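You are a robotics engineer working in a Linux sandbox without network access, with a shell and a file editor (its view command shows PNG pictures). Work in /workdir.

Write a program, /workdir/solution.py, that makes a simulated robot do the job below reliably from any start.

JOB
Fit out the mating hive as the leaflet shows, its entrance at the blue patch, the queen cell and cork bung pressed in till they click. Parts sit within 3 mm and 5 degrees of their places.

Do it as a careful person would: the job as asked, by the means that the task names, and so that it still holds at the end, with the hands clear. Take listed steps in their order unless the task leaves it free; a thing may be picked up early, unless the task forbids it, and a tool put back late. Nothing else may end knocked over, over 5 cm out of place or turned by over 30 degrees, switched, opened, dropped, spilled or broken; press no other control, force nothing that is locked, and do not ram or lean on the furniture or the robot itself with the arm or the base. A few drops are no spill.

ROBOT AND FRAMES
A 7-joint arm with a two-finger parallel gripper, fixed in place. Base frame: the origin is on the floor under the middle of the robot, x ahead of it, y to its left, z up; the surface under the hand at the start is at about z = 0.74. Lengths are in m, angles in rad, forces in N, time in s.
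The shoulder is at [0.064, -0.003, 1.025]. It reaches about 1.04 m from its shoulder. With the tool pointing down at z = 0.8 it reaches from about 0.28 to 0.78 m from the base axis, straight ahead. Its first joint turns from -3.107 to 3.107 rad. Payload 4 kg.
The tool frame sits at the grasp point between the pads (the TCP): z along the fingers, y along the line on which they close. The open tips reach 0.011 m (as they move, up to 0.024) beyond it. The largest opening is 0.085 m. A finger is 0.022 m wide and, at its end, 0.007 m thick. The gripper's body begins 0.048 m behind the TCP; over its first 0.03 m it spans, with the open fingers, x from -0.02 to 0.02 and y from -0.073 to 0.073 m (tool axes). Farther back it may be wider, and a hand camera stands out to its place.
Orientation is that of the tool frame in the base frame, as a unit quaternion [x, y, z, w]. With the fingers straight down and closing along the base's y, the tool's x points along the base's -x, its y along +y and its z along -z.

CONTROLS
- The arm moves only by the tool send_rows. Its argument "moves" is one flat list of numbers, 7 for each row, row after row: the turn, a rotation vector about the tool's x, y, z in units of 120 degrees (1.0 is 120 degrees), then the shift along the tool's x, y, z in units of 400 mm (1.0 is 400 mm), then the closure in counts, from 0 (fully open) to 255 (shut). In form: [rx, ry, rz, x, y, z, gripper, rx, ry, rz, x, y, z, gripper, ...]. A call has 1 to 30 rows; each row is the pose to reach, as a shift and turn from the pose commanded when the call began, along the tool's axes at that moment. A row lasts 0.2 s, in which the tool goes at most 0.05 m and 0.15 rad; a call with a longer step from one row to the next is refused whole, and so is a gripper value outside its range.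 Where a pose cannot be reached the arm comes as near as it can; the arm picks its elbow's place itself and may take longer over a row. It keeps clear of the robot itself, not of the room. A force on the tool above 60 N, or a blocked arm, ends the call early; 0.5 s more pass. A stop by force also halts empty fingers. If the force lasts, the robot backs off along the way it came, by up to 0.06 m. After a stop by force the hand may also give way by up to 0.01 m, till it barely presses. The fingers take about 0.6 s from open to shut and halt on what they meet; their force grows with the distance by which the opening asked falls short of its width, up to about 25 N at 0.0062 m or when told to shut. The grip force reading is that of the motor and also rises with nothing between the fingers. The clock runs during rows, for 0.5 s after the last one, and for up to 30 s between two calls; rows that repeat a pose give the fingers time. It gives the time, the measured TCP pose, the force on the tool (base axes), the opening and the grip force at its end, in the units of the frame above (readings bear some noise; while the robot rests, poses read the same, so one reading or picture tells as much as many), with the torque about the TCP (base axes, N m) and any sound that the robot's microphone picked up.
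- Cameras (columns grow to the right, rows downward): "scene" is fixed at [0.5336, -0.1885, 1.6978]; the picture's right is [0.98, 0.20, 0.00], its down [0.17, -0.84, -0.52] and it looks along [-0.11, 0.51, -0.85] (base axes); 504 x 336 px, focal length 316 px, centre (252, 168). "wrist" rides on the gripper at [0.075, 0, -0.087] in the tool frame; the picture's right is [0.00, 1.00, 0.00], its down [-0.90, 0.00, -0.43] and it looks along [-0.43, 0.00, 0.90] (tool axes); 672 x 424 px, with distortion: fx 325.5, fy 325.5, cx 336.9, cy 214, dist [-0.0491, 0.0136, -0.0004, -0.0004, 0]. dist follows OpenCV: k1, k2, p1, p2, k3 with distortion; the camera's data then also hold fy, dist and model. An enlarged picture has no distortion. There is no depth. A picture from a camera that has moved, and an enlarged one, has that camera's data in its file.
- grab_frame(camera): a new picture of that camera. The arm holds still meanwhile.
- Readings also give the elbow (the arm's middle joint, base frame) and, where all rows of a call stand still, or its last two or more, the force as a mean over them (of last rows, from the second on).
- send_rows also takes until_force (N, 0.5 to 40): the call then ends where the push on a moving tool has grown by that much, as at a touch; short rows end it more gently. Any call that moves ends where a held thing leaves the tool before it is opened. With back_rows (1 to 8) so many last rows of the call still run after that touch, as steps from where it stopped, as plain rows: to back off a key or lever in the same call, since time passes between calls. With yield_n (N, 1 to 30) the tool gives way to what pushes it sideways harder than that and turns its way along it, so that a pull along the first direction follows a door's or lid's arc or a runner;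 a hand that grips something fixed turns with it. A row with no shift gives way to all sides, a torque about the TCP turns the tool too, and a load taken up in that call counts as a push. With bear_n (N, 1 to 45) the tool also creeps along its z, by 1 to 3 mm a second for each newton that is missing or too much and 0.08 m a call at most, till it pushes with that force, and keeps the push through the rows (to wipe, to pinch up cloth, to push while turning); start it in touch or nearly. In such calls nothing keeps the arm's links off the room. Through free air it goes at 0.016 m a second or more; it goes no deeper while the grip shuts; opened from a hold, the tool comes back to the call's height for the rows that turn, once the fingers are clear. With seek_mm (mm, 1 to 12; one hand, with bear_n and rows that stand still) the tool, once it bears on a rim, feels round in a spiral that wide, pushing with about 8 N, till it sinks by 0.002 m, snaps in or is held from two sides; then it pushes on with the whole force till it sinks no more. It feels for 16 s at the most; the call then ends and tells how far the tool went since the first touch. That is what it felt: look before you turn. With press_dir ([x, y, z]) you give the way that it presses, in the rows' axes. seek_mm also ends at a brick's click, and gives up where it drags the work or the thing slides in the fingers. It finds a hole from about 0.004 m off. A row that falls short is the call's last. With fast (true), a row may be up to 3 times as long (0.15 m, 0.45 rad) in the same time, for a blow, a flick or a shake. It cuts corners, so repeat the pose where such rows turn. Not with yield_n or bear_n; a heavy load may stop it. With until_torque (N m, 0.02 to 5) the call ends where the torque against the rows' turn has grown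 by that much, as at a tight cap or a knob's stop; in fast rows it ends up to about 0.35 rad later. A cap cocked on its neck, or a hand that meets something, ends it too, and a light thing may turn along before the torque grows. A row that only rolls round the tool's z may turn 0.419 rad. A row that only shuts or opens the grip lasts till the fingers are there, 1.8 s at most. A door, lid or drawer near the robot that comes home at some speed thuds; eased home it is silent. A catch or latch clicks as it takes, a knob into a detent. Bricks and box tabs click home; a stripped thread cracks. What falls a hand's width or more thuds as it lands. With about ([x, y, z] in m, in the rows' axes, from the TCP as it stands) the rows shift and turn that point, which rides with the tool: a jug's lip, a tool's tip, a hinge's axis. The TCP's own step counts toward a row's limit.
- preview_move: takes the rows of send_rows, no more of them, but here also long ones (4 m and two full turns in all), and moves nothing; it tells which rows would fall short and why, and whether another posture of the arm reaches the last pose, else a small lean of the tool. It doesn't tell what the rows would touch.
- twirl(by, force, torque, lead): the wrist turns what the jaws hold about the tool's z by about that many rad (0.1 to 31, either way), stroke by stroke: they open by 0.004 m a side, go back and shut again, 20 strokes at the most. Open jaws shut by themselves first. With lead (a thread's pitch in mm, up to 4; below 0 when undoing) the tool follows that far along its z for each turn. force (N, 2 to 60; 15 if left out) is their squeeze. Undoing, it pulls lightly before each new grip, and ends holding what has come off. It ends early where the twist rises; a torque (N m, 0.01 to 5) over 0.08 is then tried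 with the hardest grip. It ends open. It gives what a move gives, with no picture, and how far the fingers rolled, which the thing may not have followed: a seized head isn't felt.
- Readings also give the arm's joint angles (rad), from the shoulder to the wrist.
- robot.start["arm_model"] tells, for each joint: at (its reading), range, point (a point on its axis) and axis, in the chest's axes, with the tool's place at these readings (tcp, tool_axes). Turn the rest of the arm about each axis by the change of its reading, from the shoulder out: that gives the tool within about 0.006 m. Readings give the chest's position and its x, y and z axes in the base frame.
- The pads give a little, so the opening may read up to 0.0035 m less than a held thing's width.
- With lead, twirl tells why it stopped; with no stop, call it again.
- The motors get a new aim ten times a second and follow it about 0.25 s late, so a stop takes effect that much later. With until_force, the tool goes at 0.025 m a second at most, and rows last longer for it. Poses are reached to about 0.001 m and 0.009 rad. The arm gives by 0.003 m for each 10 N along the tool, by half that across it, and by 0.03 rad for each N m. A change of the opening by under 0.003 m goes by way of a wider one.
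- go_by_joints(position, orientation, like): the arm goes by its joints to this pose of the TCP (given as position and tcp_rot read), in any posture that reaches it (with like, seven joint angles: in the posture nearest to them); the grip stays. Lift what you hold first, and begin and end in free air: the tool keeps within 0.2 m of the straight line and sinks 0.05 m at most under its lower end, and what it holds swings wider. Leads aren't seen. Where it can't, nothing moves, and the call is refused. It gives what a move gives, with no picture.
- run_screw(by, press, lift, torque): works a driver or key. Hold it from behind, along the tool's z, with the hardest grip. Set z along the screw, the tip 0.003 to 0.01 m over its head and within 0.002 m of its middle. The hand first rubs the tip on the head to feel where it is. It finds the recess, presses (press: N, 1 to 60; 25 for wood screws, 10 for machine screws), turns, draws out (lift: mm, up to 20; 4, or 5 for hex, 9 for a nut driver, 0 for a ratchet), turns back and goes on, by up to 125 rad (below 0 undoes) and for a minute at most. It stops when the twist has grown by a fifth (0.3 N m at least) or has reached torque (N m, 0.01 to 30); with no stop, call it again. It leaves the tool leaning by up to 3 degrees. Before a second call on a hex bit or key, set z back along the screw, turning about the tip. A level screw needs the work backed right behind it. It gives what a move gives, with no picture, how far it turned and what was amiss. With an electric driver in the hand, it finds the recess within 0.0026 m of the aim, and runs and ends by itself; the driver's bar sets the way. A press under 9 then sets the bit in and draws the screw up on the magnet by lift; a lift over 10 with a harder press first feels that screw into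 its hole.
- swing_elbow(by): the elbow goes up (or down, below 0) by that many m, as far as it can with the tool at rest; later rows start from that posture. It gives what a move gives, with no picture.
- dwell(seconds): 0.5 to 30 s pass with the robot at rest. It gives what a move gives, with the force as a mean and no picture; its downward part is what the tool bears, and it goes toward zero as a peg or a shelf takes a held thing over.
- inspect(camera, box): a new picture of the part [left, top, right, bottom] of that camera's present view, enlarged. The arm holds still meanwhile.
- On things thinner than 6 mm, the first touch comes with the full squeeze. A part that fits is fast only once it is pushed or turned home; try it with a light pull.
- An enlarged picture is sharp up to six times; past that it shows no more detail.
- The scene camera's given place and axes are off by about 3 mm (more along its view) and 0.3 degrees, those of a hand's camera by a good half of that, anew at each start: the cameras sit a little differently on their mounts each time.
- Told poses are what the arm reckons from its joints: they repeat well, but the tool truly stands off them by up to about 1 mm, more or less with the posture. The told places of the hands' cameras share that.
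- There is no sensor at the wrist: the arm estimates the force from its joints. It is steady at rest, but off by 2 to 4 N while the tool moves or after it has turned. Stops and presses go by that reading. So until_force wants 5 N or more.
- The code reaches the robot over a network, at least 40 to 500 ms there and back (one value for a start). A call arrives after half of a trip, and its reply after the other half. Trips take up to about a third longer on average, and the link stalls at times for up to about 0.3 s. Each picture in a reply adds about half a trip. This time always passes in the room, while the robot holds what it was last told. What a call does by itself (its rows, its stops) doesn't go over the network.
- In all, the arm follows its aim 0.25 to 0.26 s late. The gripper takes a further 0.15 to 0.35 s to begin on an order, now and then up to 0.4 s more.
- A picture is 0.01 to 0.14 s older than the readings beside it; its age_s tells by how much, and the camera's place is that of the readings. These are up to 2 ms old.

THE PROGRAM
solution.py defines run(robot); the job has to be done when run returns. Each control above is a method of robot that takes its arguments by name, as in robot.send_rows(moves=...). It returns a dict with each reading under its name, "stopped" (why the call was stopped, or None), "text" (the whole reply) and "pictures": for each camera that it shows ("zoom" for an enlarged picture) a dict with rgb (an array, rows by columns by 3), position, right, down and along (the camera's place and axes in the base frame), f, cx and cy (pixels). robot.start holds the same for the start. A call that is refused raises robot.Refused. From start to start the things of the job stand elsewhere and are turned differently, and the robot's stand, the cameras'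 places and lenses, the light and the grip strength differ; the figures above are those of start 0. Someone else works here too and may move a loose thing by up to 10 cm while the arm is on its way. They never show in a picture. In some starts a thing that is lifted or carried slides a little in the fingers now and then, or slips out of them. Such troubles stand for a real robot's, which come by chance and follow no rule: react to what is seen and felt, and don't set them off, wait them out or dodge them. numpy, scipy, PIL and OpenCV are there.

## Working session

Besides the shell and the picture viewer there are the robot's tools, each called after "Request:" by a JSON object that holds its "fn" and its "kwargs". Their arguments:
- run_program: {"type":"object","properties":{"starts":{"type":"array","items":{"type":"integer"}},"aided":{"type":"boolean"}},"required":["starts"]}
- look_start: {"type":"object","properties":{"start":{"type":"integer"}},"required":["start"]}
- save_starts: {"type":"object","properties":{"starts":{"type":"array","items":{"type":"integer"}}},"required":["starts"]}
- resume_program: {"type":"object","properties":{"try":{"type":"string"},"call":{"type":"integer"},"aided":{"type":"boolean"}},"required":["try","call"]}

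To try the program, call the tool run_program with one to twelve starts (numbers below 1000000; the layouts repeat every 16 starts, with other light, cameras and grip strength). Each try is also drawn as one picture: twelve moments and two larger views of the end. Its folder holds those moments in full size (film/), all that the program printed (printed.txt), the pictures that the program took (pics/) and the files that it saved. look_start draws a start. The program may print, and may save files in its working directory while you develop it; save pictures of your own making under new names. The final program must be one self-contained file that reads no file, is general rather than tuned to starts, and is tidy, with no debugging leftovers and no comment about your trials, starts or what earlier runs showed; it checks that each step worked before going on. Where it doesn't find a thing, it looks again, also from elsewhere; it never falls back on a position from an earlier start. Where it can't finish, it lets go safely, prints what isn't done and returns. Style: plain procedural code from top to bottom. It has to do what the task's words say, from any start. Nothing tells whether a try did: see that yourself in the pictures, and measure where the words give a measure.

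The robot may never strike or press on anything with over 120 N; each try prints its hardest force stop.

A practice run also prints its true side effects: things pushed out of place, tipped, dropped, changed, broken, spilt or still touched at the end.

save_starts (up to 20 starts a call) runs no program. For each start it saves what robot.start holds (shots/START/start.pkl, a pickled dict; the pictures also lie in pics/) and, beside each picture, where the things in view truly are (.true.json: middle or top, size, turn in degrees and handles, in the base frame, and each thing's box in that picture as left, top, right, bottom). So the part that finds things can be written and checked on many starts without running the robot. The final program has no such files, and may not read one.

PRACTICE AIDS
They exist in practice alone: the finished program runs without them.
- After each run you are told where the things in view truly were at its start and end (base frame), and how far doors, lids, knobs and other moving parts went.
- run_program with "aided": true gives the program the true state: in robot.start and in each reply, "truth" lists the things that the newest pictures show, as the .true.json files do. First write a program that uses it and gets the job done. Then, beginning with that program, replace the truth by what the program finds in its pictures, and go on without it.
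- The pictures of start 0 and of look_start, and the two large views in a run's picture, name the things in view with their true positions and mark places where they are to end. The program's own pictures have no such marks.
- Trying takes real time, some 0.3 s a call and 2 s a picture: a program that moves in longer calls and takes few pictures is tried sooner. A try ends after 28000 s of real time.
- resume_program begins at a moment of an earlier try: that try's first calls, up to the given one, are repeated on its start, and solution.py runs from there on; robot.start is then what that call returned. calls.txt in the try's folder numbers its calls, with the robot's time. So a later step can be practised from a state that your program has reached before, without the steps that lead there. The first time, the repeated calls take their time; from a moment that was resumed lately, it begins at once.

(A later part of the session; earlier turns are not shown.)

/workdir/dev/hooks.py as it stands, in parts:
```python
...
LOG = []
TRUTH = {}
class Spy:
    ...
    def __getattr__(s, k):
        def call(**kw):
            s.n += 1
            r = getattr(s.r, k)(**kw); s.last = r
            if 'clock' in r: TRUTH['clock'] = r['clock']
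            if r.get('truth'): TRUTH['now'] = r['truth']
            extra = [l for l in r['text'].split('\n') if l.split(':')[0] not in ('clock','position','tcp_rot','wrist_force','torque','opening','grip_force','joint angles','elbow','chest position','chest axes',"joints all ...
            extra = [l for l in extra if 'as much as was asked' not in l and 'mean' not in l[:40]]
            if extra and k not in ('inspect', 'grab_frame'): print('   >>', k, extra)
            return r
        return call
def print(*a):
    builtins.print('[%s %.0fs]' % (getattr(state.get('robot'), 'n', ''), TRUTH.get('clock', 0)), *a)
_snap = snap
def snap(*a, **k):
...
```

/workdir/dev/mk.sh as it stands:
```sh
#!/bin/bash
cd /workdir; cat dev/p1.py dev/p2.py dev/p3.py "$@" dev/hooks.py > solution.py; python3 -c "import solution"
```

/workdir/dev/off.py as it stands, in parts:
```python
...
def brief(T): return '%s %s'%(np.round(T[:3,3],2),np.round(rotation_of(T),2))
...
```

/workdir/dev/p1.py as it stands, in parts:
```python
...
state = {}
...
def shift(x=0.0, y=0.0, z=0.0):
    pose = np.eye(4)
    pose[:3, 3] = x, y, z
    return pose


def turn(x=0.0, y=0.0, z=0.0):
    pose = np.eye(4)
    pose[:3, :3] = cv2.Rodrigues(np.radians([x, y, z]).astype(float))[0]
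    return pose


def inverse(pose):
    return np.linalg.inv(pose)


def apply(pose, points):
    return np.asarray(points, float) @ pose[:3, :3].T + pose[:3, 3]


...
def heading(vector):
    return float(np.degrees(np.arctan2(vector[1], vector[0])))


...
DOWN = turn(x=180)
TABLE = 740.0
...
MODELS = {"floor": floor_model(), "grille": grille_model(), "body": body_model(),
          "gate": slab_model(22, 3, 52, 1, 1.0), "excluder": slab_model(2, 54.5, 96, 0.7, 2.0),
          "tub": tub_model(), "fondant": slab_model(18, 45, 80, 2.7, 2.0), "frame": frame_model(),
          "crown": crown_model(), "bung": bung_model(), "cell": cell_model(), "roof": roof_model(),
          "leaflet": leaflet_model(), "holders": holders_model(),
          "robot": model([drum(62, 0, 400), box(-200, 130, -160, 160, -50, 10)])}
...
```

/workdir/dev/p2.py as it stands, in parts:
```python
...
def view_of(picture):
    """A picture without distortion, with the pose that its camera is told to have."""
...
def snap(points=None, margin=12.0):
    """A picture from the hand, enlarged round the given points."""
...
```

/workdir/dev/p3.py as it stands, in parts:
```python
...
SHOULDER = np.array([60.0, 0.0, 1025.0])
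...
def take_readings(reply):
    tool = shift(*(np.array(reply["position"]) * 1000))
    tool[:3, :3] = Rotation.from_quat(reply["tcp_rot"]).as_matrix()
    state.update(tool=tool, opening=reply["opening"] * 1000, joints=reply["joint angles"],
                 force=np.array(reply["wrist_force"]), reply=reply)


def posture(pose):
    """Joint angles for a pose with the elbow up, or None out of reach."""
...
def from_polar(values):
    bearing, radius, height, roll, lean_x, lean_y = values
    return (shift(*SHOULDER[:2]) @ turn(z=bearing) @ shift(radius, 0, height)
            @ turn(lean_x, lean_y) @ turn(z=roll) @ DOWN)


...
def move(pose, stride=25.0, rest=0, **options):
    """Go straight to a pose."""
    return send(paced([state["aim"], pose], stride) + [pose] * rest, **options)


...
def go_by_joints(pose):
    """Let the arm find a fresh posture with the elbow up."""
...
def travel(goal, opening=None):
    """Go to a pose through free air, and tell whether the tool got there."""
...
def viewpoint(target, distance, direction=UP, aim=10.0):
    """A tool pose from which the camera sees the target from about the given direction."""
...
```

View /workdir/tmp/a.png

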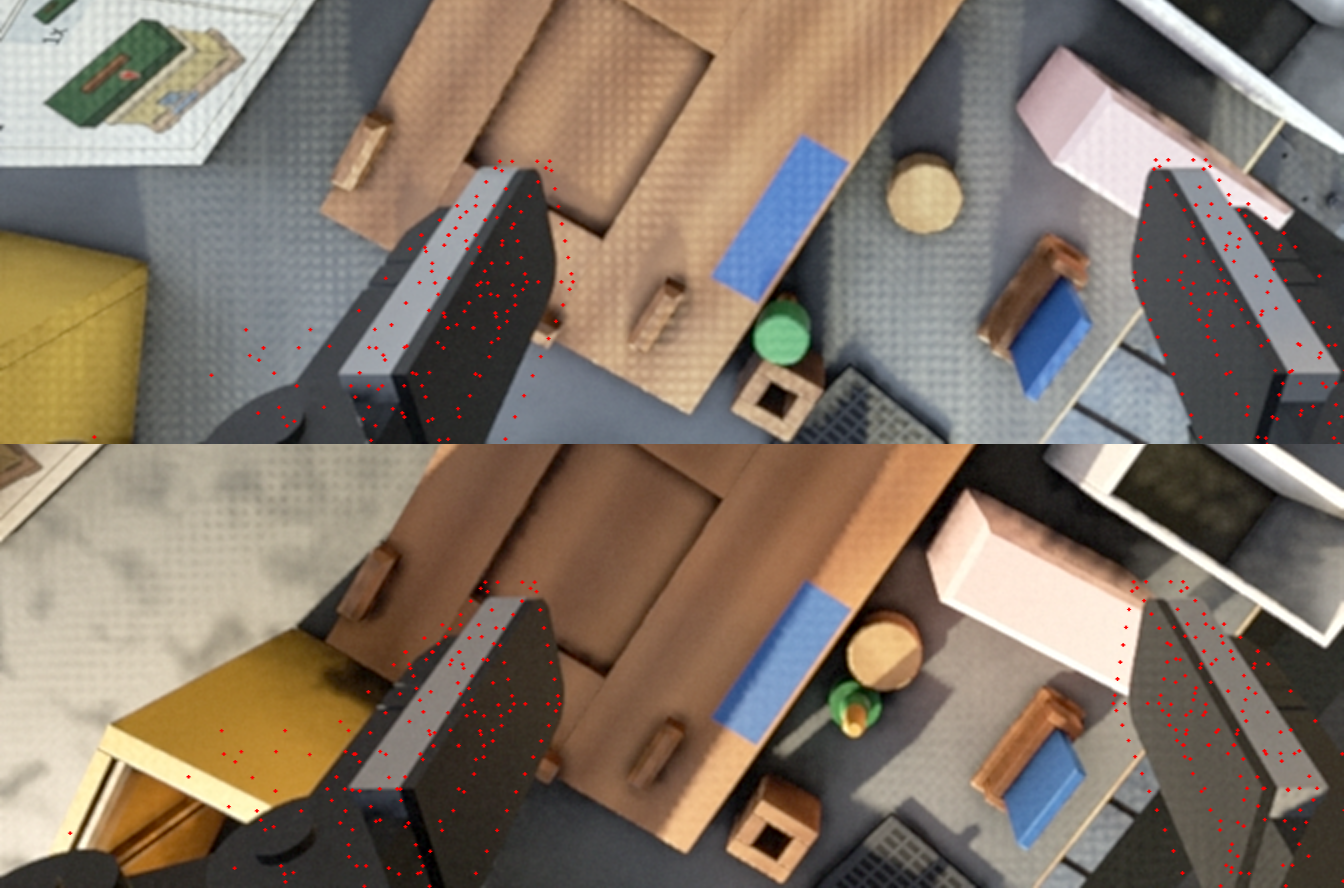

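```bash
cd /workdir && cat > dev/e6.py <<'EOF'
def begin(robot):
    state.clear()
    state.update(robot=robot, held=None, places={"robot": shift(*SHOULDER[:2], TABLE)})
    take_readings(robot.start)
    state.update(aim=state["tool"], closure=255 * max(0.0, 1 - state["opening"] / 85),
                 lens=view_of(robot.start["pictures"]["wrist"]))
    state["mount"] = state["told mount"] = inverse(state["tool"]) @ state["lens"]["camera"]

def run(robot):
    begin(robot)
    move(shift(z=max(0,1100-state['aim'][2,3]))@state['aim'],45)
    first=from_polar((45,420,1130,0,0,0))
    print('joints',go_by_joints(first),state['joints'])
    travel(first,85)
    snap()
    frs=[t for t in robot.start['truth'] if t['name']=='comb frame']
    if len(frs)<5: frs=[t for t in TRUTH['now'] if t['name']=='comb frame']
    fr=sorted(frs,key=lambda t:-t['centre'][1])[0]
    hive=shift(fr['centre'][0]*1000,fr['centre'][1]*1000,768)@turn(z=fr['yaw'])@shift(-195)
    LOG[0]['hive']=hive
    bearing=heading(hive[:3,3]-SHOULDER)
    spot=apply(hive,(0,-50,200))
    for roll in (-120,120,0):
        print('cal',travel(shift(*spot)@turn(z=bearing+roll)@DOWN,85),state['joints'])
        snap(np.concatenate([apply(hive,MODELS["floor"]["corners"]),apply(state['tool'],[(11,50,-25),(11,-50,-25)])]))
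    snap(apply(state['tool'],[(11,50,-28),(11,-50,-28),(11,0,12)]),3)
    for x,y in[(430,-130),(300,80),(130,-150),(-130,-150),(-430,-130),(-480,130),(-220,150)]:
        p=viewpoint(apply(hive,(x,y,-28)),470,aim=8)
        if p is None: print('no view',x,y);continue
        print('survey',brief(p),travel(p,85),state['joints'],np.radians(posture(p)))
        snap()
    r=robot.grab_frame(camera='scene');LOG[-1]['scene']=r['pictures']['scene'];LOG[-1]['struth']=r['truth']
EOF
dev/mk.sh dev/e6.py
```

```text
(no output)
```

Request:
{"fn": "run_program", "kwargs": {"starts": [16,17,18,19,20,21,22,23], "aided": true}}

```text
start 16: the program ran to its end; ended at 50 s after 27 calls; force stops 0; side effects: none; picture: runs/009_start16/film.png
truly, at the start (base frame, m): hive body middle [0.164, 0.793, 0.79], turned 131.0 degrees; floor grille middle [0.201, 0.41, 0.748], turned -50.0 degrees; feeder tub middle [0.41, 0.248, 0.786], turned -43.0 degrees; comb frame middle [0.58, 0.346, 0.788], turned -45.0 degrees; fondant block middle [0.341, 0.273, 0.78], turned -47.0 degrees; comb frame middle [0.608, 0.318, 0.788], turned -45.0 degrees; comb frame middle [0.636, 0.29, 0.788], turned -45.0 degrees; comb frame middle [0.665, 0.261, 0.788], turned -45.0 degrees; entrance gate middle [0.269, 0.332, 0.771], turned -45.0 degrees; comb frame middle [0.693, 0.233, 0.788], turned -45.0 degrees; crown board middle [0.551, 0.117, 0.753], turned -43.0 degrees; hive roof middle [0.051, 0.634, 0.769], turned -45.0 degrees; queen excluder middle [0.726, 0.2, 0.796], turned -45.0 degrees; queen cell middle [0.258, 0.463, 0.762], turned 45.0 degrees; cork bung middle [0.335, 0.386, 0.75], turned 36.0 degrees; leaflet middle [0.604, 0.614, 0.873], turned -38.0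 degrees
truly, at the end (base frame, m): hive body middle [0.164, 0.793, 0.79], turned 131.0 degrees; floor grille middle [0.201, 0.41, 0.748], turned -50.0 degrees; feeder tub middle [0.41, 0.248, 0.786], turned -43.0 degrees; comb frame middle [0.58, 0.346, 0.788], turned -45.0 degrees; fondant block middle [0.341, 0.273, 0.78], turned -47.0 degrees; comb frame middle [0.608, 0.318, 0.788], turned -45.0 degrees; comb frame middle [0.636, 0.29, 0.788], turned -45.0 degrees; comb frame middle [0.665, 0.261, 0.788], turned -45.0 degrees; entrance gate middle [0.269, 0.332, 0.771], turned -45.0 degrees; comb frame middle [0.693, 0.233, 0.788], turned -45.0 degrees; crown board middle [0.551, 0.117, 0.753], turned -43.0 degrees; hive roof middle [0.051, 0.634, 0.769], turned -45.0 degrees; queen excluder middle [0.726, 0.2, 0.796], turned -45.0 degrees; queen cell middle [0.258, 0.463, 0.762], turned 45.0 degrees; cork bung middle [0.335, 0.386, 0.75], turned 36.0 degrees; leaflet middle [0.604, 0.614, 0.873], turned -38.0 degrees
[2 9s] joints True [0.778, 0.253, 0.0, 1.295, -0.003, 1.592, 0.01]
[5 16s] cal True [1.07, 0.679, 0.316, 1.152, -0.201, 1.34, -1.965]
[8 24s] cal True [0.6, 0.761, -0.663, 1.129, 0.447, 1.386, 1.794]
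[10 29s] cal True [0.824, 0.682, -0.178, 1.14, 0.117, 1.33, -0.086]
[13 34s] survey [ 608.3   80.4 1103.1] [-176.12  -13.07  -27.19] True [0.161, 0.356, 0.028, 1.278, -0.016, 1.203, 0.017] [ 0.14  0.36  0.    1.28 -0.    1.2   0.  ]
[15 36s] survey [ 669.6  306.7 1103.1] [-169.22  -40.39  -26.12] True [0.45, 0.73, -0.049, 0.653, 0.04, 1.45, -0.014] [ 0.47  0.73  0.    0.65 -0.    1.45  0.  ]
[17 39s] survey [ 391.7  256.8 1103.1] [-163.12  -56.04  -25.17] True [0.497, 0.04, -0.159, 1.679, 0.0, 1.115, 0.007] [ 0.66  0.04  0.    1.69 -0.    1.11  0.  ]
[19 42s] survey [ 227.8  426.2 1103.1] [-139.34  -95.18  -21.5 ] True [0.824, 0.15, -0.435, 1.574, 0.086, 1.126, -0.072] [ 1.19  0.13  0.    1.59 -0.    1.12  0.  ]
[21 45s] survey [  47.8  649.5 1103.1] [-116.48 -118.98  -17.96] True [1.403, 0.66, -0.461, 0.84, 0.325, 1.391, -0.152] [ 1.59  0.62  0.    0.86 -0.    1.36  0.  ]
[23 47s] survey [ 173.7  767.8 1074.4] [-116.23 -100.53  -35.82] True [1.279, 0.785, -0.391, 0.806, 0.365, 0.998, -0.157] [ 1.42  0.75  0.    0.83 -0.    0.97  0.  ]
[25 50s] survey [ 352.6  654.  1092.2] [-136.53  -88.72  -31.62] True [1.012, 0.71, -0.353, 0.817, 0.281, 1.19, -0.122] [ 1.15  0.69  0.    0.82 -0.    1.18  0.  ]

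start 17: the program ran to its end; ended at 57 s after 27 calls; force stops 0; side effects: none; picture: runs/009_start17/film.png
truly, at the start (base frame, m): hive body middle [0.271, 0.647, 0.79], turned -44.0 degrees; floor grille middle [0.238, 0.383, 0.748], turned -49.0 degrees; feeder tub middle [0.47, 0.197, 0.786], turned -53.0 degrees; comb frame middle [0.615, 0.311, 0.788], turned -45.0 degrees; fondant block middle [0.395, 0.269, 0.78], turned -50.0 degrees; comb frame middle [0.644, 0.283, 0.788], turned -45.0 degrees; comb frame middle [0.672, 0.254, 0.788], turned -45.0 degrees; comb frame middle [0.7, 0.226, 0.788], turned -45.0 degrees; entrance gate middle [0.304, 0.297, 0.771], turned -45.0 degrees; comb frame middle [0.728, 0.198, 0.788], turned -45.0 degrees; crown board middle [0.632, 0.07, 0.753], turned -47.0 degrees; hive roof middle [0.113, 0.562, 0.769], turned -45.0 degrees; queen excluder middle [0.762, 0.164, 0.796], turned -45.0 degrees; queen cell middle [0.308, 0.355, 0.759], turned 67.0 degrees; cork bung middle [0.39, 0.349, 0.75], turned 159.0 degrees
truly, at the end (base frame, m): hive body middle [0.271, 0.647, 0.79], turned -44.0 degrees; floor grille middle [0.238, 0.383, 0.748], turned -49.0 degrees; feeder tub middle [0.47, 0.197, 0.786], turned -53.0 degrees; comb frame middle [0.615, 0.311, 0.788], turned -45.0 degrees; fondant block middle [0.395, 0.269, 0.78], turned -50.0 degrees; comb frame middle [0.644, 0.283, 0.788], turned -45.0 degrees; comb frame middle [0.672, 0.254, 0.788], turned -45.0 degrees; comb frame middle [0.7, 0.226, 0.788], turned -45.0 degrees; entrance gate middle [0.304, 0.297, 0.771], turned -45.0 degrees; comb frame middle [0.728, 0.198, 0.788], turned -45.0 degrees; crown board middle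 [0.632, 0.07, 0.753], turned -47.0 degrees; hive roof middle [0.113, 0.562, 0.769], turned -45.0 degrees; queen excluder middle [0.762, 0.164, 0.796], turned -45.0 degrees; queen cell middle [0.308, 0.355, 0.759], turned 67.0 degrees; cork bung middle [0.39, 0.349, 0.75], turned 159.0 degrees; leaflet middle [0.689, 0.563, 0.873], turned -52.0 degrees
[2 10s] joints True [0.768, 0.257, -0.017, 1.29, 0.003, 1.599, 0.002]
[5 17s] cal True [0.991, 0.67, 0.328, 1.169, -0.204, 1.335, -1.955]
[8 26s] cal True [0.522, 0.744, -0.63, 1.15, 0.421, 1.368, 1.815]
[10 32s] cal True [0.752, 0.667, -0.143, 1.164, 0.094, 1.314, -0.065]
[13 37s] survey [ 643.5   48.  1103.5] [-177.09   -7.42  -27.23] True [0.108, 0.438, 0.052, 1.154, -0.028, 1.25, 0.023] [0.08 0.44 0.   1.16 0.   1.24 0.  ]
[15 40s] survey [ 703.9  274.2 1103.5] [-171.03  -35.03  -26.31] True [0.394, 0.806, -0.019, 0.497, 0.012, 1.532, -0.002] [0.4  0.8  0.   0.5  0.   1.53 0.  ]
[17 44s] survey [ 424.5  225.7 1103.5] [-166.7   -47.64  -25.65] True [0.447, 0.061, -0.113, 1.66, 0.01, 1.114, -0.003] [0.55 0.06 0.   1.66 0.   1.12 0.  ]
[19 47s] survey [ 259.4  393.2 1103.5] [-144.29  -88.84  -22.22] True [0.75, 0.106, -0.393, 1.616, 0.058, 1.122, -0.047] [1.1  0.09 0.   1.63 0.   1.12 0.  ]
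[21 50s] survey [  80.7  615.  1103.5] [-119.88 -116.09  -18.48] True [1.304, 0.56, -0.469, 1.014, 0.293, 1.316, -0.169] [1.54 0.52 0.   1.03 0.   1.29 0.  ]
[23 53s] survey [ 202.6  734.2 1074.9] [-118.91  -98.15  -36.6 ] True [1.204, 0.702, -0.393, 0.97, 0.351, 0.92, -0.176] [1.38 0.67 0.   0.98 0.   0.9  0.  ]
[25 56s] survey [ 382.9  621.7 1092.6] [-139.64  -84.95  -32.29] True [0.942, 0.66, -0.342, 0.906, 0.264, 1.148, -0.126] [1.09 0.64 0.   0.91 0.   1.14 0.  ]

start 18: the program ran to its end; ended at 57 s after 27 calls; force stops 0; side effects: none; picture: runs/009_start18/film.png
truly, at the start (base frame, m): hive body middle [0.532, 0.32, 0.79], turned -87.0 degrees; floor grille middle [0.285, 0.168, 0.748], turned -100.0 degrees; feeder tub middle [0.303, -0.105, 0.786], turned 91.0 degrees; comb frame middle [0.505, -0.165, 0.788], turned -90.0 degrees; fondant block middle [0.333, -0.034, 0.78], turned -84.0 degrees; comb frame middle [0.505, -0.205, 0.788], turned -90.0 degrees; comb frame middle [0.505, -0.245, 0.788], turned -90.0 degrees; comb frame middle [0.505, -0.285, 0.788], turned -90.0 degrees; entrance gate middle [0.275, 0.045, 0.771], turned -90.0 degrees; comb frame middle [0.505, -0.325, 0.788], turned -90.0 degrees; crown board middle [0.346, -0.312, 0.753], turned -88.0 degrees; hive roof middle [0.338, 0.399, 0.769], turned -89.0 degrees; queen excluder middle [0.505, -0.372, 0.796], turned -90.0 degrees; queen cell middle [0.363, 0.07, 0.759], turned -57.0 degrees; cork bung middle [0.366, 0.039, 0.75], turned -8.0 degrees; leaflet middle [0.78, 0.011, 0.873], turned -106.0 degrees
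truly, at the end (base frame, m): hive body middle [0.532, 0.32, 0.79], turned -87.0 degrees; floor grille middle [0.285, 0.168, 0.748], turned -100.0 degrees; feeder tub middle [0.303, -0.105, 0.786], turned 91.0 degrees; comb frame middle [0.505, -0.165, 0.788], turned -90.0 degrees; fondant block middle [0.333, -0.034, 0.78], turned -84.0 degrees; comb frame middle [0.505, -0.205, 0.788], turned -90.0 degrees; comb frame middle [0.505, -0.245, 0.788], turned -90.0 degrees; comb frame middle [0.505, -0.285, 0.788], turned -90.0 degrees; entrance gate middle [0.275, 0.045, 0.771], turned -90.0 degrees; comb frame middle [0.505, -0.325, 0.788], turned -90.0 degrees; crown board middle [0.346, -0.312, 0.753], turned -88.0 degrees; hive roof middle [0.338, 0.399, 0.769], turned -89.0 degrees; queen excluder middle [0.505, -0.372, 0.796], turned -90.0 degrees; queen cell middle [0.363, 0.07, 0.759], turned -57.0 degrees; cork bung middle [0.366, 0.039, 0.75], turned -8.0 degrees; leaflet middle [0.78, 0.011, 0.873], turned -106.0 degrees
[2 9s] joints True [0.773, 0.253, -0.017, 1.293, 0.007, 1.595, -0.003]
[5 18s] cal True [0.501, 0.311, 0.565, 1.796, -0.19, 1.087, -1.895]
[8 27s] cal True [-0.134, 0.304, -0.267, 1.775, 0.087, 1.072, 1.995]
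[10 32s] cal True [0.157, 0.29, 0.112, 1.78, -0.038, 1.077, 0.04]
[13 37s] survey [ 346.6 -362.8 1103.2] [153.61 -74.6   23.49] True [-0.44, 0.141, 0.548, 1.583, -0.101, 1.136, 0.098] [-0.9   0.14  0.    1.57  0.    1.13 -0.  ]
[15 40s] survey [ 543.7 -248.  1103.2] [169.06 -40.96  25.87] True [-0.195, 0.339, 0.419, 1.33, -0.178, 1.197, 0.14] [-0.47  0.33  0.    1.32  0.    1.19 -0.  ]
[17 44s] survey [ 310.9  -84.4 1103.2] [172.8  -28.53  26.45] True [-0.003, -0.358, 0.195, 1.988, 0.113, 1.206, -0.157] [-0.32 -0.34  0.    1.99  0.    1.19 -0.01]
[19 47s] survey [ 313.6  138.3 1103.2] [-168.54  -42.73  -25.83] True [0.333, -0.279, -0.11, 1.946, -0.049, 1.173, 0.068] [ 0.5  -0.28  0.    1.95  0.    1.17 -0.01]
[21 50s] survey [ 348.   421.8 1103.2] [-150.74  -79.43  -23.12] True [0.677, 0.281, -0.407, 1.415, 0.15, 1.164, -0.117] [ 0.97  0.25  0.    1.43  0.    1.16 -0.  ]
[23 53s] survey [ 559.7  444.  1092.2] [-156.21  -59.25  -36.01] True [0.581, 0.565, -0.283, 1.061, 0.199, 1.082, -0.113] [ 0.73  0.55  0.    1.07  0.    1.07 -0.  ]
[25 56s] survey [ 611.6  232.5 1103.2] [-171.23  -34.47  -26.23] True [0.29, 0.483, -0.195, 1.096, 0.112, 1.265, -0.066] [ 0.4   0.47  0.    1.1   0.    1.26 -0.  ]

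start 19: the program ran to its end; ended at 48 s after 27 calls; force stops 0; side effects: none; picture: runs/009_start19/film.png
truly, at the start (base frame, m): hive body middle [0.241, 0.764, 0.79], turned -46.0 degrees; floor grille middle [0.226, 0.416, 0.748], turned -49.0 degrees; feeder tub middle [0.446, 0.209, 0.786], turned -48.0 degrees; comb frame middle [0.58, 0.346, 0.788], turned -45.0 degrees; fondant block middle [0.369, 0.329, 0.78], turned -62.0 degrees; comb frame middle [0.608, 0.318, 0.788], turned -45.0 degrees; comb frame middle [0.636, 0.29, 0.788], turned -45.0 degrees; comb frame middle [0.665, 0.261, 0.788], turned -45.0 degrees; entrance gate middle [0.269, 0.332, 0.771], turned -45.0 degrees; comb frame middle [0.693, 0.233, 0.788], turned -45.0 degrees; crown board middle [0.615, 0.072, 0.753], turned -38.0 degrees; hive roof middle [0.07, 0.641, 0.769], turned -41.0 degrees; queen excluder middle [0.726, 0.2, 0.796], turned -45.0 degrees; queen cell middle [0.235, 0.579, 0.759], turned -128.0 degrees; cork bung middle [0.453, 0.65, 0.75], turned 95.0 degrees
truly, at the end (base frame, m): hive body middle [0.241, 0.764, 0.79], turned -46.0 degrees; floor grille middle [0.226, 0.416, 0.748], turned -49.0 degrees; feeder tub middle [0.446, 0.209, 0.786], turned -48.0 degrees; comb frame middle [0.58, 0.346, 0.788], turned -45.0 degrees; fondant block middle [0.369, 0.329, 0.78], turned -62.0 degrees; comb frame middle [0.608, 0.318, 0.788], turned -45.0 degrees; comb frame middle [0.636, 0.29, 0.788], turned -45.0 degrees; comb frame middle [0.665, 0.261, 0.788], turned -45.0 degrees; entrance gate middle [0.269, 0.332, 0.771], turned -45.0 degrees; comb frame middle [0.693, 0.233, 0.788], turned -45.0 degrees; crown board middle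 [0.615, 0.072, 0.753], turned -38.0 degrees; hive roof middle [0.07, 0.641, 0.769], turned -41.0 degrees; queen excluder middle [0.726, 0.2, 0.796], turned -45.0 degrees; queen cell middle [0.235, 0.579, 0.759], turned -128.0 degrees; cork bung middle [0.453, 0.65, 0.75], turned 95.0 degrees; leaflet middle [0.681, 0.633, 0.873], turned -43.0 degrees
[2 7s] joints True [0.785, 0.257, 0.007, 1.29, -0.007, 1.599, 0.007]
[5 14s] cal True [1.075, 0.681, 0.323, 1.154, -0.202, 1.339, -1.965]
[8 22s] cal True [0.602, 0.759, -0.656, 1.133, 0.442, 1.382, 1.796]
[10 27s] cal True [0.822, 0.682, -0.175, 1.138, 0.112, 1.328, -0.079]
[13 32s] survey [ 610.    82.8 1104.1] [-176.15  -12.92  -26.93] True [0.164, 0.363, 0.031, 1.265, -0.019, 1.211, 0.014] [ 0.15  0.36  0.    1.27 -0.    1.21 -0.  ]
[15 34s] survey [ 670.4  309.6 1104.1] [-169.3   -40.24  -25.86] True [0.456, 0.745, -0.044, 0.614, 0.035, 1.482, -0.016] [ 0.47  0.74  0.    0.63 -0.    1.47 -0.  ]
[17 37s] survey [ 392.   259.7 1104.1] [-163.22  -55.91  -24.92] True [0.513, 0.047, -0.155, 1.672, 0.012, 1.117, -0.009] [ 0.66  0.04  0.    1.68 -0.    1.12 -0.  ]
[19 40s] survey [ 226.5  428.8 1104.1] [-139.5   -95.11  -21.27] True [0.836, 0.157, -0.428, 1.564, 0.086, 1.131, -0.073] [ 1.2   0.13  0.    1.57 -0.    1.13 -0.  ]
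[21 43s] survey [  45.6  651.5 1104.1] [-116.66 -118.96  -17.77] True [1.412, 0.66, -0.452, 0.834, 0.323, 1.389, -0.157] [ 1.59  0.63  0.    0.84 -0.    1.37 -0.  ]
[23 45s] survey [ 171.8  769.8 1075.9] [-116.4  -100.5   -35.62] True [1.288, 0.791, -0.384, 0.794, 0.36, 1.004, -0.159] [ 1.43  0.76  0.    0.81  0.    0.98 -0.  ]
[25 48s] survey [ 351.4  656.6 1093.4] [-136.69  -88.66  -31.4 ] True [1.021, 0.719, -0.346, 0.791, 0.279, 1.208, -0.124] [ 1.15  0.69  0.    0.8  -0.    1.19 -0.  ]

start 20: the program ran to its end; ended at 56 s after 27 calls; force stops 0; side effects: none; picture: runs/009_start20/film.png
truly, at the start (base frame, m): hive body middle [0.331, 0.832, 0.79], turned -27.0 degrees; floor grille middle [0.232, 0.414, 0.748], turned -55.0 degrees; feeder tub middle [0.435, 0.191, 0.786], turned -49.0 degrees; comb frame middle [0.615, 0.311, 0.788], turned -45.0 degrees; fondant block middle [0.381, 0.243, 0.78], turned -47.0 degrees; comb frame middle [0.643, 0.283, 0.788], turned -45.0 degrees; comb frame middle [0.672, 0.255, 0.788], turned -45.0 degrees; comb frame middle [0.7, 0.226, 0.788], turned -45.0 degrees; entrance gate middle [0.304, 0.297, 0.771], turned -45.0 degrees; comb frame middle [0.728, 0.198, 0.788], turned -45.0 degrees; crown board middle [0.593, 0.066, 0.753], turned -45.0 degrees; hive roof middle [0.111, 0.606, 0.769], turned -48.0 degrees; queen excluder middle [0.762, 0.165, 0.796], turned -45.0 degrees; queen cell middle [0.33, 0.416, 0.759], turned -45.0 degrees; cork bung middle [0.374, 0.338, 0.75], turned -4.0 degrees
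truly, at the end (base frame, m): hive body middle [0.331, 0.832, 0.79], turned -27.0 degrees; floor grille middle [0.232, 0.414, 0.748], turned -55.0 degrees; feeder tub middle [0.435, 0.191, 0.786], turned -49.0 degrees; comb frame middle [0.615, 0.311, 0.788], turned -45.0 degrees; fondant block middle [0.381, 0.243, 0.78], turned -47.0 degrees; comb frame middle [0.643, 0.283, 0.788], turned -45.0 degrees; comb frame middle [0.672, 0.255, 0.788], turned -45.0 degrees; comb frame middle [0.7, 0.226, 0.788], turned -45.0 degrees; entrance gate middle [0.304, 0.297, 0.771], turned -45.0 degrees; comb frame middle [0.728, 0.198, 0.788], turned -45.0 degrees; crown board middle [0.593, 0.066, 0.753], turned -45.0 degrees; hive roof middle [0.111, 0.606, 0.769], turned -48.0 degrees; queen excluder middle [0.762, 0.165, 0.796], turned -45.0 degrees; queen cell middle [0.33, 0.416, 0.759], turned -45.0 degrees; cork bung middle [0.374, 0.338, 0.75], turned -4.0 degrees; leaflet middle [0.669, 0.565, 0.873], turned -51.0 degrees
[2 8s] joints True [0.775, 0.251, -0.005, 1.295, -0.005, 1.593, 0.005]
[5 15s] cal True [0.995, 0.67, 0.337, 1.173, -0.215, 1.332, -1.946]
[8 25s] cal True [0.517, 0.752, -0.648, 1.14, 0.431, 1.382, 1.803]
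[10 30s] cal True [0.74, 0.674, -0.161, 1.154, 0.101, 1.325, -0.068]
[13 36s] survey [ 645.4   50.  1103.8] [-176.99   -7.55  -27.42] True [0.101, 0.443, 0.033, 1.147, -0.021, 1.248, 0.014] [0.09 0.44 0.   1.15 0.   1.24 0.  ]
[15 39s] survey [ 705.1  276.7 1103.8] [-170.9   -35.14  -26.48] True [0.396, 0.817, -0.031, 0.478, 0.026, 1.539, -0.007] [0.41 0.81 0.   0.49 0.   1.53 0.  ]
[17 42s] survey [ 425.3  228.3 1103.8] [-166.56  -47.74  -25.81] True [0.436, 0.068, -0.127, 1.649, 0.01, 1.119, -0.01] [ 0.56  0.06  0.    1.66  0.    1.12 -0.  ]
[19 45s] survey [ 258.7  395.8 1103.8] [-144.11  -88.89  -22.34] True [0.744, 0.112, -0.403, 1.611, 0.058, 1.124, -0.051] [ 1.11  0.09  0.    1.63  0.    1.12 -0.  ]
[21 49s] survey [  79.   617.1 1103.8] [-119.69 -116.09  -18.56] True [1.307, 0.564, -0.476, 1.009, 0.302, 1.316, -0.171] [1.54 0.52 0.   1.02 0.   1.29 0.  ]
[23 52s] survey [ 201.2  736.4 1075.9] [-118.72  -98.17  -36.68] True [1.203, 0.705, -0.4, 0.963, 0.356, 0.923, -0.182] [1.38 0.67 0.   0.97 0.   0.9  0.  ]
[25 55s] survey [ 382.2  624.3 1093.3] [-139.45  -85.    -32.4 ] True [0.946, 0.665, -0.347, 0.899, 0.272, 1.152, -0.129] [1.09 0.64 0.   0.9  0.   1.14 0.  ]

start 21: the program ran to its end; ended at 56 s after 27 calls; force stops 0; side effects: none; picture: runs/009_start21/film.png
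truly, at the start (base frame, m): hive body middle [0.604, 0.423, 0.79], turned 9.0 degrees; floor grille middle [0.282, 0.144, 0.748], turned -95.0 degrees; feeder tub middle [0.335, -0.135, 0.786], turned -99.0 degrees; comb frame middle [0.505, -0.165, 0.788], turned -90.0 degrees; fondant block middle [0.339, -0.032, 0.78], turned -76.0 degrees; comb frame middle [0.505, -0.205, 0.788], turned -90.0 degrees; comb frame middle [0.505, -0.245, 0.788], turned -90.0 degrees; comb frame middle [0.505, -0.285, 0.788], turned -90.0 degrees; entrance gate middle [0.275, 0.045, 0.771], turned -90.0 degrees; comb frame middle [0.505, -0.325, 0.788], turned -90.0 degrees; crown board middle [0.332, -0.335, 0.753], turned -81.0 degrees; hive roof middle [0.321, 0.369, 0.769], turned 83.0 degrees; queen excluder middle [0.505, -0.372, 0.796], turned -90.0 degrees; queen cell middle [0.36, 0.145, 0.762], turned 0.0 degrees; cork bung middle [0.358, 0.047, 0.75], turned -69.0 degrees; leaflet middle [0.759, 0.052, 0.873], turned -98.0 degrees
truly, at the end (base frame, m): hive body middle [0.604, 0.423, 0.79], turned 9.0 degrees; floor grille middle [0.282, 0.144, 0.748], turned -95.0 degrees; feeder tub middle [0.335, -0.135, 0.786], turned -99.0 degrees; comb frame middle [0.505, -0.165, 0.788], turned -90.0 degrees; fondant block middle [0.339, -0.032, 0.78], turned -76.0 degrees; comb frame middle [0.505, -0.205, 0.788], turned -90.0 degrees; comb frame middle [0.505, -0.245, 0.788], turned -90.0 degrees; comb frame middle [0.505, -0.285, 0.788], turned -90.0 degrees; entrance gate middle [0.275, 0.045, 0.771], turned -90.0 degrees; comb frame middle [0.505, -0.325, 0.788], turned -90.0 degrees; crown board middle [0.332, -0.335, 0.753], turned -81.0 degrees; hive roof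 middle [0.321, 0.369, 0.769], turned 83.0 degrees; queen excluder middle [0.505, -0.372, 0.796], turned -90.0 degrees; queen cell middle [0.36, 0.145, 0.762], turned 0.0 degrees; cork bung middle [0.358, 0.047, 0.75], turned -69.0 degrees; leaflet middle [0.759, 0.052, 0.873], turned -98.0 degrees
[2 10s] joints True [0.735, 0.258, -0.072, 1.288, 0.021, 1.599, -0.016]
[5 18s] cal True [0.497, 0.311, 0.557, 1.794, -0.185, 1.089, -1.904]
[8 27s] cal True [-0.143, 0.304, -0.274, 1.778, 0.089, 1.07, 1.997]
[10 32s] cal True [0.187, 0.288, 0.145, 1.785, -0.045, 1.072, 0.045]
[13 37s] survey [ 345.7 -364.8 1103.3] [153.58 -74.51  23.59] True [-0.424, 0.145, 0.579, 1.583, -0.117, 1.134, 0.117] [-0.91  0.14  0.    1.57  0.    1.13  0.  ]
[15 40s] survey [ 543.7 -250.1 1103.3] [169.02 -40.89  25.99] True [-0.194, 0.344, 0.431, 1.323, -0.188, 1.204, 0.143] [-0.48  0.33  0.    1.31  0.    1.19  0.  ]
[17 43s] survey [ 311.2  -86.5 1103.3] [172.76 -28.45  26.57] True [-0.002, -0.358, 0.199, 1.991, 0.119, 1.201, -0.159] [-0.33 -0.34  0.    1.99 -0.    1.19  0.01]
[19 46s] survey [ 315.3  137.1 1103.3] [-168.51  -42.79  -25.96] True [0.337, -0.281, -0.099, 1.948, -0.051, 1.166, 0.077] [ 0.49 -0.28  0.    1.95 -0.    1.17  0.  ]
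[21 49s] survey [ 350.1  421.5 1103.3] [-150.68  -79.47  -23.24] True [0.674, 0.283, -0.396, 1.41, 0.138, 1.169, -0.103] [0.97 0.25 0.   1.42 0.   1.16 0.  ]
[23 52s] survey [ 561.6  443.2 1092.5] [-156.16  -59.3   -36.14] True [0.579, 0.569, -0.276, 1.052, 0.187, 1.087, -0.101] [0.72 0.55 0.   1.07 0.   1.07 0.  ]
[25 55s] survey [ 613.2  231.1 1103.3] [-171.2   -34.54  -26.37] True [0.29, 0.48, -0.187, 1.101, 0.105, 1.258, -0.058] [0.4  0.47 0.   1.1  0.   1.26 0.  ]

start 22: the program ran to its end; ended at 48 s after 27 calls; force stops 0; side effects: none; picture: runs/009_start22/film.png
truly, at the start (base frame, m): hive body middle [0.218, 0.747, 0.79], turned -42.0 degrees; floor grille middle [0.156, 0.445, 0.748], turned 49.0 degrees; feeder tub middle [0.368, 0.283, 0.786], turned -45.0 degrees; comb frame middle [0.545, 0.382, 0.788], turned -45.0 degrees; fondant block middle [0.334, 0.345, 0.78], turned -53.0 degrees; comb frame middle [0.573, 0.353, 0.788], turned -45.0 degrees; comb frame middle [0.601, 0.325, 0.788], turned -45.0 degrees; comb frame middle [0.629, 0.297, 0.788], turned -45.0 degrees; entrance gate middle [0.233, 0.368, 0.771], turned -45.0 degrees; comb frame middle [0.658, 0.269, 0.788], turned -45.0 degrees; crown board middle [0.52, 0.165, 0.753], turned -51.0 degrees; hive roof middle [0.044, 0.652, 0.769], turned -47.0 degrees; queen excluder middle [0.691, 0.235, 0.796], turned -45.0 degrees; queen cell middle [0.223, 0.498, 0.762], turned 45.0 degrees; cork bung middle [0.317, 0.425, 0.75], turned -33.0 degrees
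truly, at the end (base frame, m): hive body middle [0.218, 0.747, 0.79], turned -42.0 degrees; floor grille middle [0.156, 0.445, 0.748], turned 49.0 degrees; feeder tub middle [0.368, 0.283, 0.786], turned -45.0 degrees; comb frame middle [0.545, 0.382, 0.788], turned -45.0 degrees; fondant block middle [0.334, 0.345, 0.78], turned -53.0 degrees; comb frame middle [0.573, 0.353, 0.788], turned -45.0 degrees; comb frame middle [0.601, 0.325, 0.788], turned -45.0 degrees; comb frame middle [0.629, 0.297, 0.788], turned -45.0 degrees; entrance gate middle [0.233, 0.368, 0.771], turned -45.0 degrees; comb frame middle [0.658, 0.269, 0.788], turned -45.0 degrees; crown board middle [0.52, 0.165, 0.753], turned -51.0 degrees; hive roof middle [0.044, 0.652, 0.769], turned -47.0 degrees; queen excluder middle [0.691, 0.235, 0.796], turned -45.0 degrees; queen cell middle [0.223, 0.498, 0.762], turned 45.0 degrees; cork bung middle [0.317, 0.425, 0.75], turned -33.0 degrees; leaflet middle [0.555, 0.701, 0.873], turned -43.0 degrees
[2 7s] joints True [0.775, 0.253, -0.007, 1.295, -0.002, 1.593, 0.0]
[5 13s] cal True [1.136, 0.7, 0.286, 1.11, -0.187, 1.356, -1.986]
[8 22s] cal True [0.696, 0.789, -0.675, 1.08, 0.466, 1.415, 1.789]
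[10 27s] cal True [0.901, 0.705, -0.197, 1.1, 0.131, 1.346, -0.099]
[13 31s] survey [ 576.2  115.2 1104.3] [-174.97  -19.14  -27.03] True [0.225, 0.293, 0.01, 1.37, -0.003, 1.171, 0.005] [ 0.22  0.29  0.    1.37  0.    1.17 -0.  ]
[15 34s] survey [ 637.6  342.7 1104.3] [-167.3   -45.77  -25.84] True [0.508, 0.7, -0.073, 0.705, 0.054, 1.436, -0.023] [ 0.54  0.69  0.    0.72  0.    1.42 -0.  ]
[17 37s] survey [ 360.8  292.  1104.3] [-159.15  -64.34  -24.57] True [0.578, 0.04, -0.201, 1.679, 0.012, 1.115, -0.01] [ 0.77  0.04  0.    1.68  0.    1.12 -0.  ]
[19 40s] survey [ 195.9  463.9 1104.3] [-134.72 -100.72  -20.79] True [0.922, 0.218, -0.457, 1.496, 0.126, 1.145, -0.108] [ 1.29  0.19  0.    1.51  0.    1.14 -0.  ]
[21 43s] survey [  13.2  688.1 1104.3] [-113.59 -121.41  -17.52] True [1.518, 0.787, -0.428, 0.583, 0.344, 1.501, -0.12] [ 1.64  0.76  0.    0.59 -0.    1.48 -0.  ]
[23 45s] survey [ 143.5  805.4 1076.3] [-113.89 -102.58  -35.08] True [1.37, 0.908, -0.379, 0.552, 0.361, 1.121, -0.106] [ 1.47  0.88  0.    0.58  0.    1.09 -0.  ]
[25 48s] survey [ 322.2  690.7 1093.7] [-133.67  -92.12  -30.96] True [1.1, 0.785, -0.346, 0.665, 0.297, 1.262, -0.112] [ 1.21  0.76  0.    0.67  0.    1.25 -0.  ]

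start 23: the program ran to its end; ended at 57 s after 27 calls; force stops 0; side effects: none; picture: runs/009_start23/film.png
truly, at the start (base frame, m): hive body middle [0.24, 0.836, 0.79], turned -116.0 degrees; floor grille middle [0.169, 0.387, 0.748], turned -29.0 degrees; feeder tub middle [0.359, 0.21, 0.786], turned -54.0 degrees; comb frame middle [0.545, 0.311, 0.788], turned -45.0 degrees; fondant block middle [0.309, 0.269, 0.78], turned -46.0 degrees; comb frame middle [0.573, 0.283, 0.788], turned -45.0 degrees; comb frame middle [0.601, 0.254, 0.788], turned -45.0 degrees; comb frame middle [0.629, 0.226, 0.788], turned -45.0 degrees; entrance gate middle [0.233, 0.297, 0.771], turned -45.0 degrees; comb frame middle [0.658, 0.198, 0.788], turned -45.0 degrees; crown board middle [0.527, 0.091, 0.753], turned -44.0 degrees; hive roof middle [0.046, 0.62, 0.769], turned -49.0 degrees; queen excluder middle [0.691, 0.164, 0.796], turned -45.0 degrees; queen cell middle [0.209, 0.462, 0.759], turned -158.0 degrees; cork bung middle [0.304, 0.34, 0.75], turned 46.0 degrees
truly, at the end (base frame, m): hive body middle [0.24, 0.836, 0.79], turned -116.0 degrees; floor grille middle [0.169, 0.387, 0.748], turned -29.0 degrees; feeder tub middle [0.359, 0.21, 0.786], turned -54.0 degrees; comb frame middle [0.545, 0.311, 0.788], turned -45.0 degrees; fondant block middle [0.309, 0.269, 0.78], turned -46.0 degrees; comb frame middle [0.573, 0.283, 0.788], turned -45.0 degrees; comb frame middle [0.601, 0.254, 0.788], turned -45.0 degrees; comb frame middle [0.629, 0.226, 0.788], turned -45.0 degrees; entrance gate middle [0.233, 0.297, 0.771], turned -45.0 degrees; comb frame middle [0.658, 0.198, 0.788], turned -45.0 degrees; crown board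 middle [0.527, 0.091, 0.753], turned -44.0 degrees; hive roof middle [0.046, 0.62, 0.769], turned -49.0 degrees; queen excluder middle [0.691, 0.164, 0.796], turned -45.0 degrees; queen cell middle [0.209, 0.462, 0.759], turned -158.0 degrees; cork bung middle [0.304, 0.34, 0.75], turned 46.0 degrees; leaflet middle [0.62, 0.643, 0.873], turned -33.0 degrees
[2 8s] joints True [0.799, 0.251, 0.028, 1.295, -0.01, 1.592, 0.017]
[5 15s] cal True [1.11, 0.56, 0.318, 1.368, -0.178, 1.241, -1.965]
[8 25s] cal True [0.534, 0.658, -0.705, 1.337, 0.422, 1.295, 1.756]
[10 30s] cal True [0.805, 0.567, -0.199, 1.351, 0.112, 1.236, -0.098]
[13 36s] survey [ 575.6   49.5 1104.3] [-176.91   -8.38  -27.15] True [0.143, 0.264, 0.072, 1.407, -0.03, 1.162, 0.024] [ 0.1   0.27  0.    1.4   0.    1.17 -0.  ]
[15 39s] survey [ 636.   275.1 1104.3] [-169.93  -38.43  -26.08] True [0.426, 0.592, -0.042, 0.899, 0.03, 1.353, -0.017] [ 0.45  0.58  0.    0.91  0.    1.34 -0.  ]
[17 43s] survey [ 357.6  225.1 1104.3] [-163.73  -54.81  -25.13] True [0.478, -0.073, -0.152, 1.787, -0.016, 1.119, 0.021] [ 0.65 -0.07  0.    1.79  0.    1.12 -0.  ]
[19 46s] survey [ 194.3  393.5 1104.3] [-137.16  -97.99  -21.05] True [0.782, 0.047, -0.475, 1.674, 0.026, 1.124, -0.023] [ 1.24  0.03  0.    1.69  0.    1.12 -0.  ]
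[21 50s] survey [  13.7  617.3 1104.3] [-113.17 -121.89  -17.37] True [1.389, 0.581, -0.536, 0.993, 0.344, 1.333, -0.195] [ 1.65  0.53  0.    1.01  0.    1.3  -0.  ]
[23 53s] survey [ 142.4  734.6 1076.3] [-114.44 -102.25  -35.15] True [1.248, 0.684, -0.454, 1.011, 0.396, 0.913, -0.209] [ 1.46  0.64  0.    1.02  0.    0.88 -0.  ]
[25 56s] survey [ 319.4  621.  1093.8] [-135.46  -90.15  -31.25] True [0.976, 0.59, -0.407, 1.037, 0.297, 1.103, -0.166] [ 1.18  0.56  0.    1.04  0.    1.09 -0.  ]
```

```bash
cd /workdir && python3 - <<'EOF'
s=open('dev/hooks.py').read()
s=s.replace('''def print(*a):
    builtins.print('[%s %.0fs]' % (getattr(state.get('robot'), 'n', ''), TRUTH.get('clock', 0)), *a)
''','''def dbg(*a):
    with open('dev.txt', 'a') as f: builtins.print('[%s %.0fs p%d]' % (getattr(state.get('robot'), 'n', ''), TRUTH.get('clock', 0), len(LOG) - 1), *a, file=f)
def print(*a):
    dbg('PRINT', *a); builtins.print(*a)
''').replace("print('   >>', k, extra)","dbg('   >>', k, extra)")
open('dev/hooks.py','w').write(s)
EOF
sed -i 's/print(/dbg(/g' dev/e6.py; dev/mk.sh dev/e6.py
```

```text
(no output)
```

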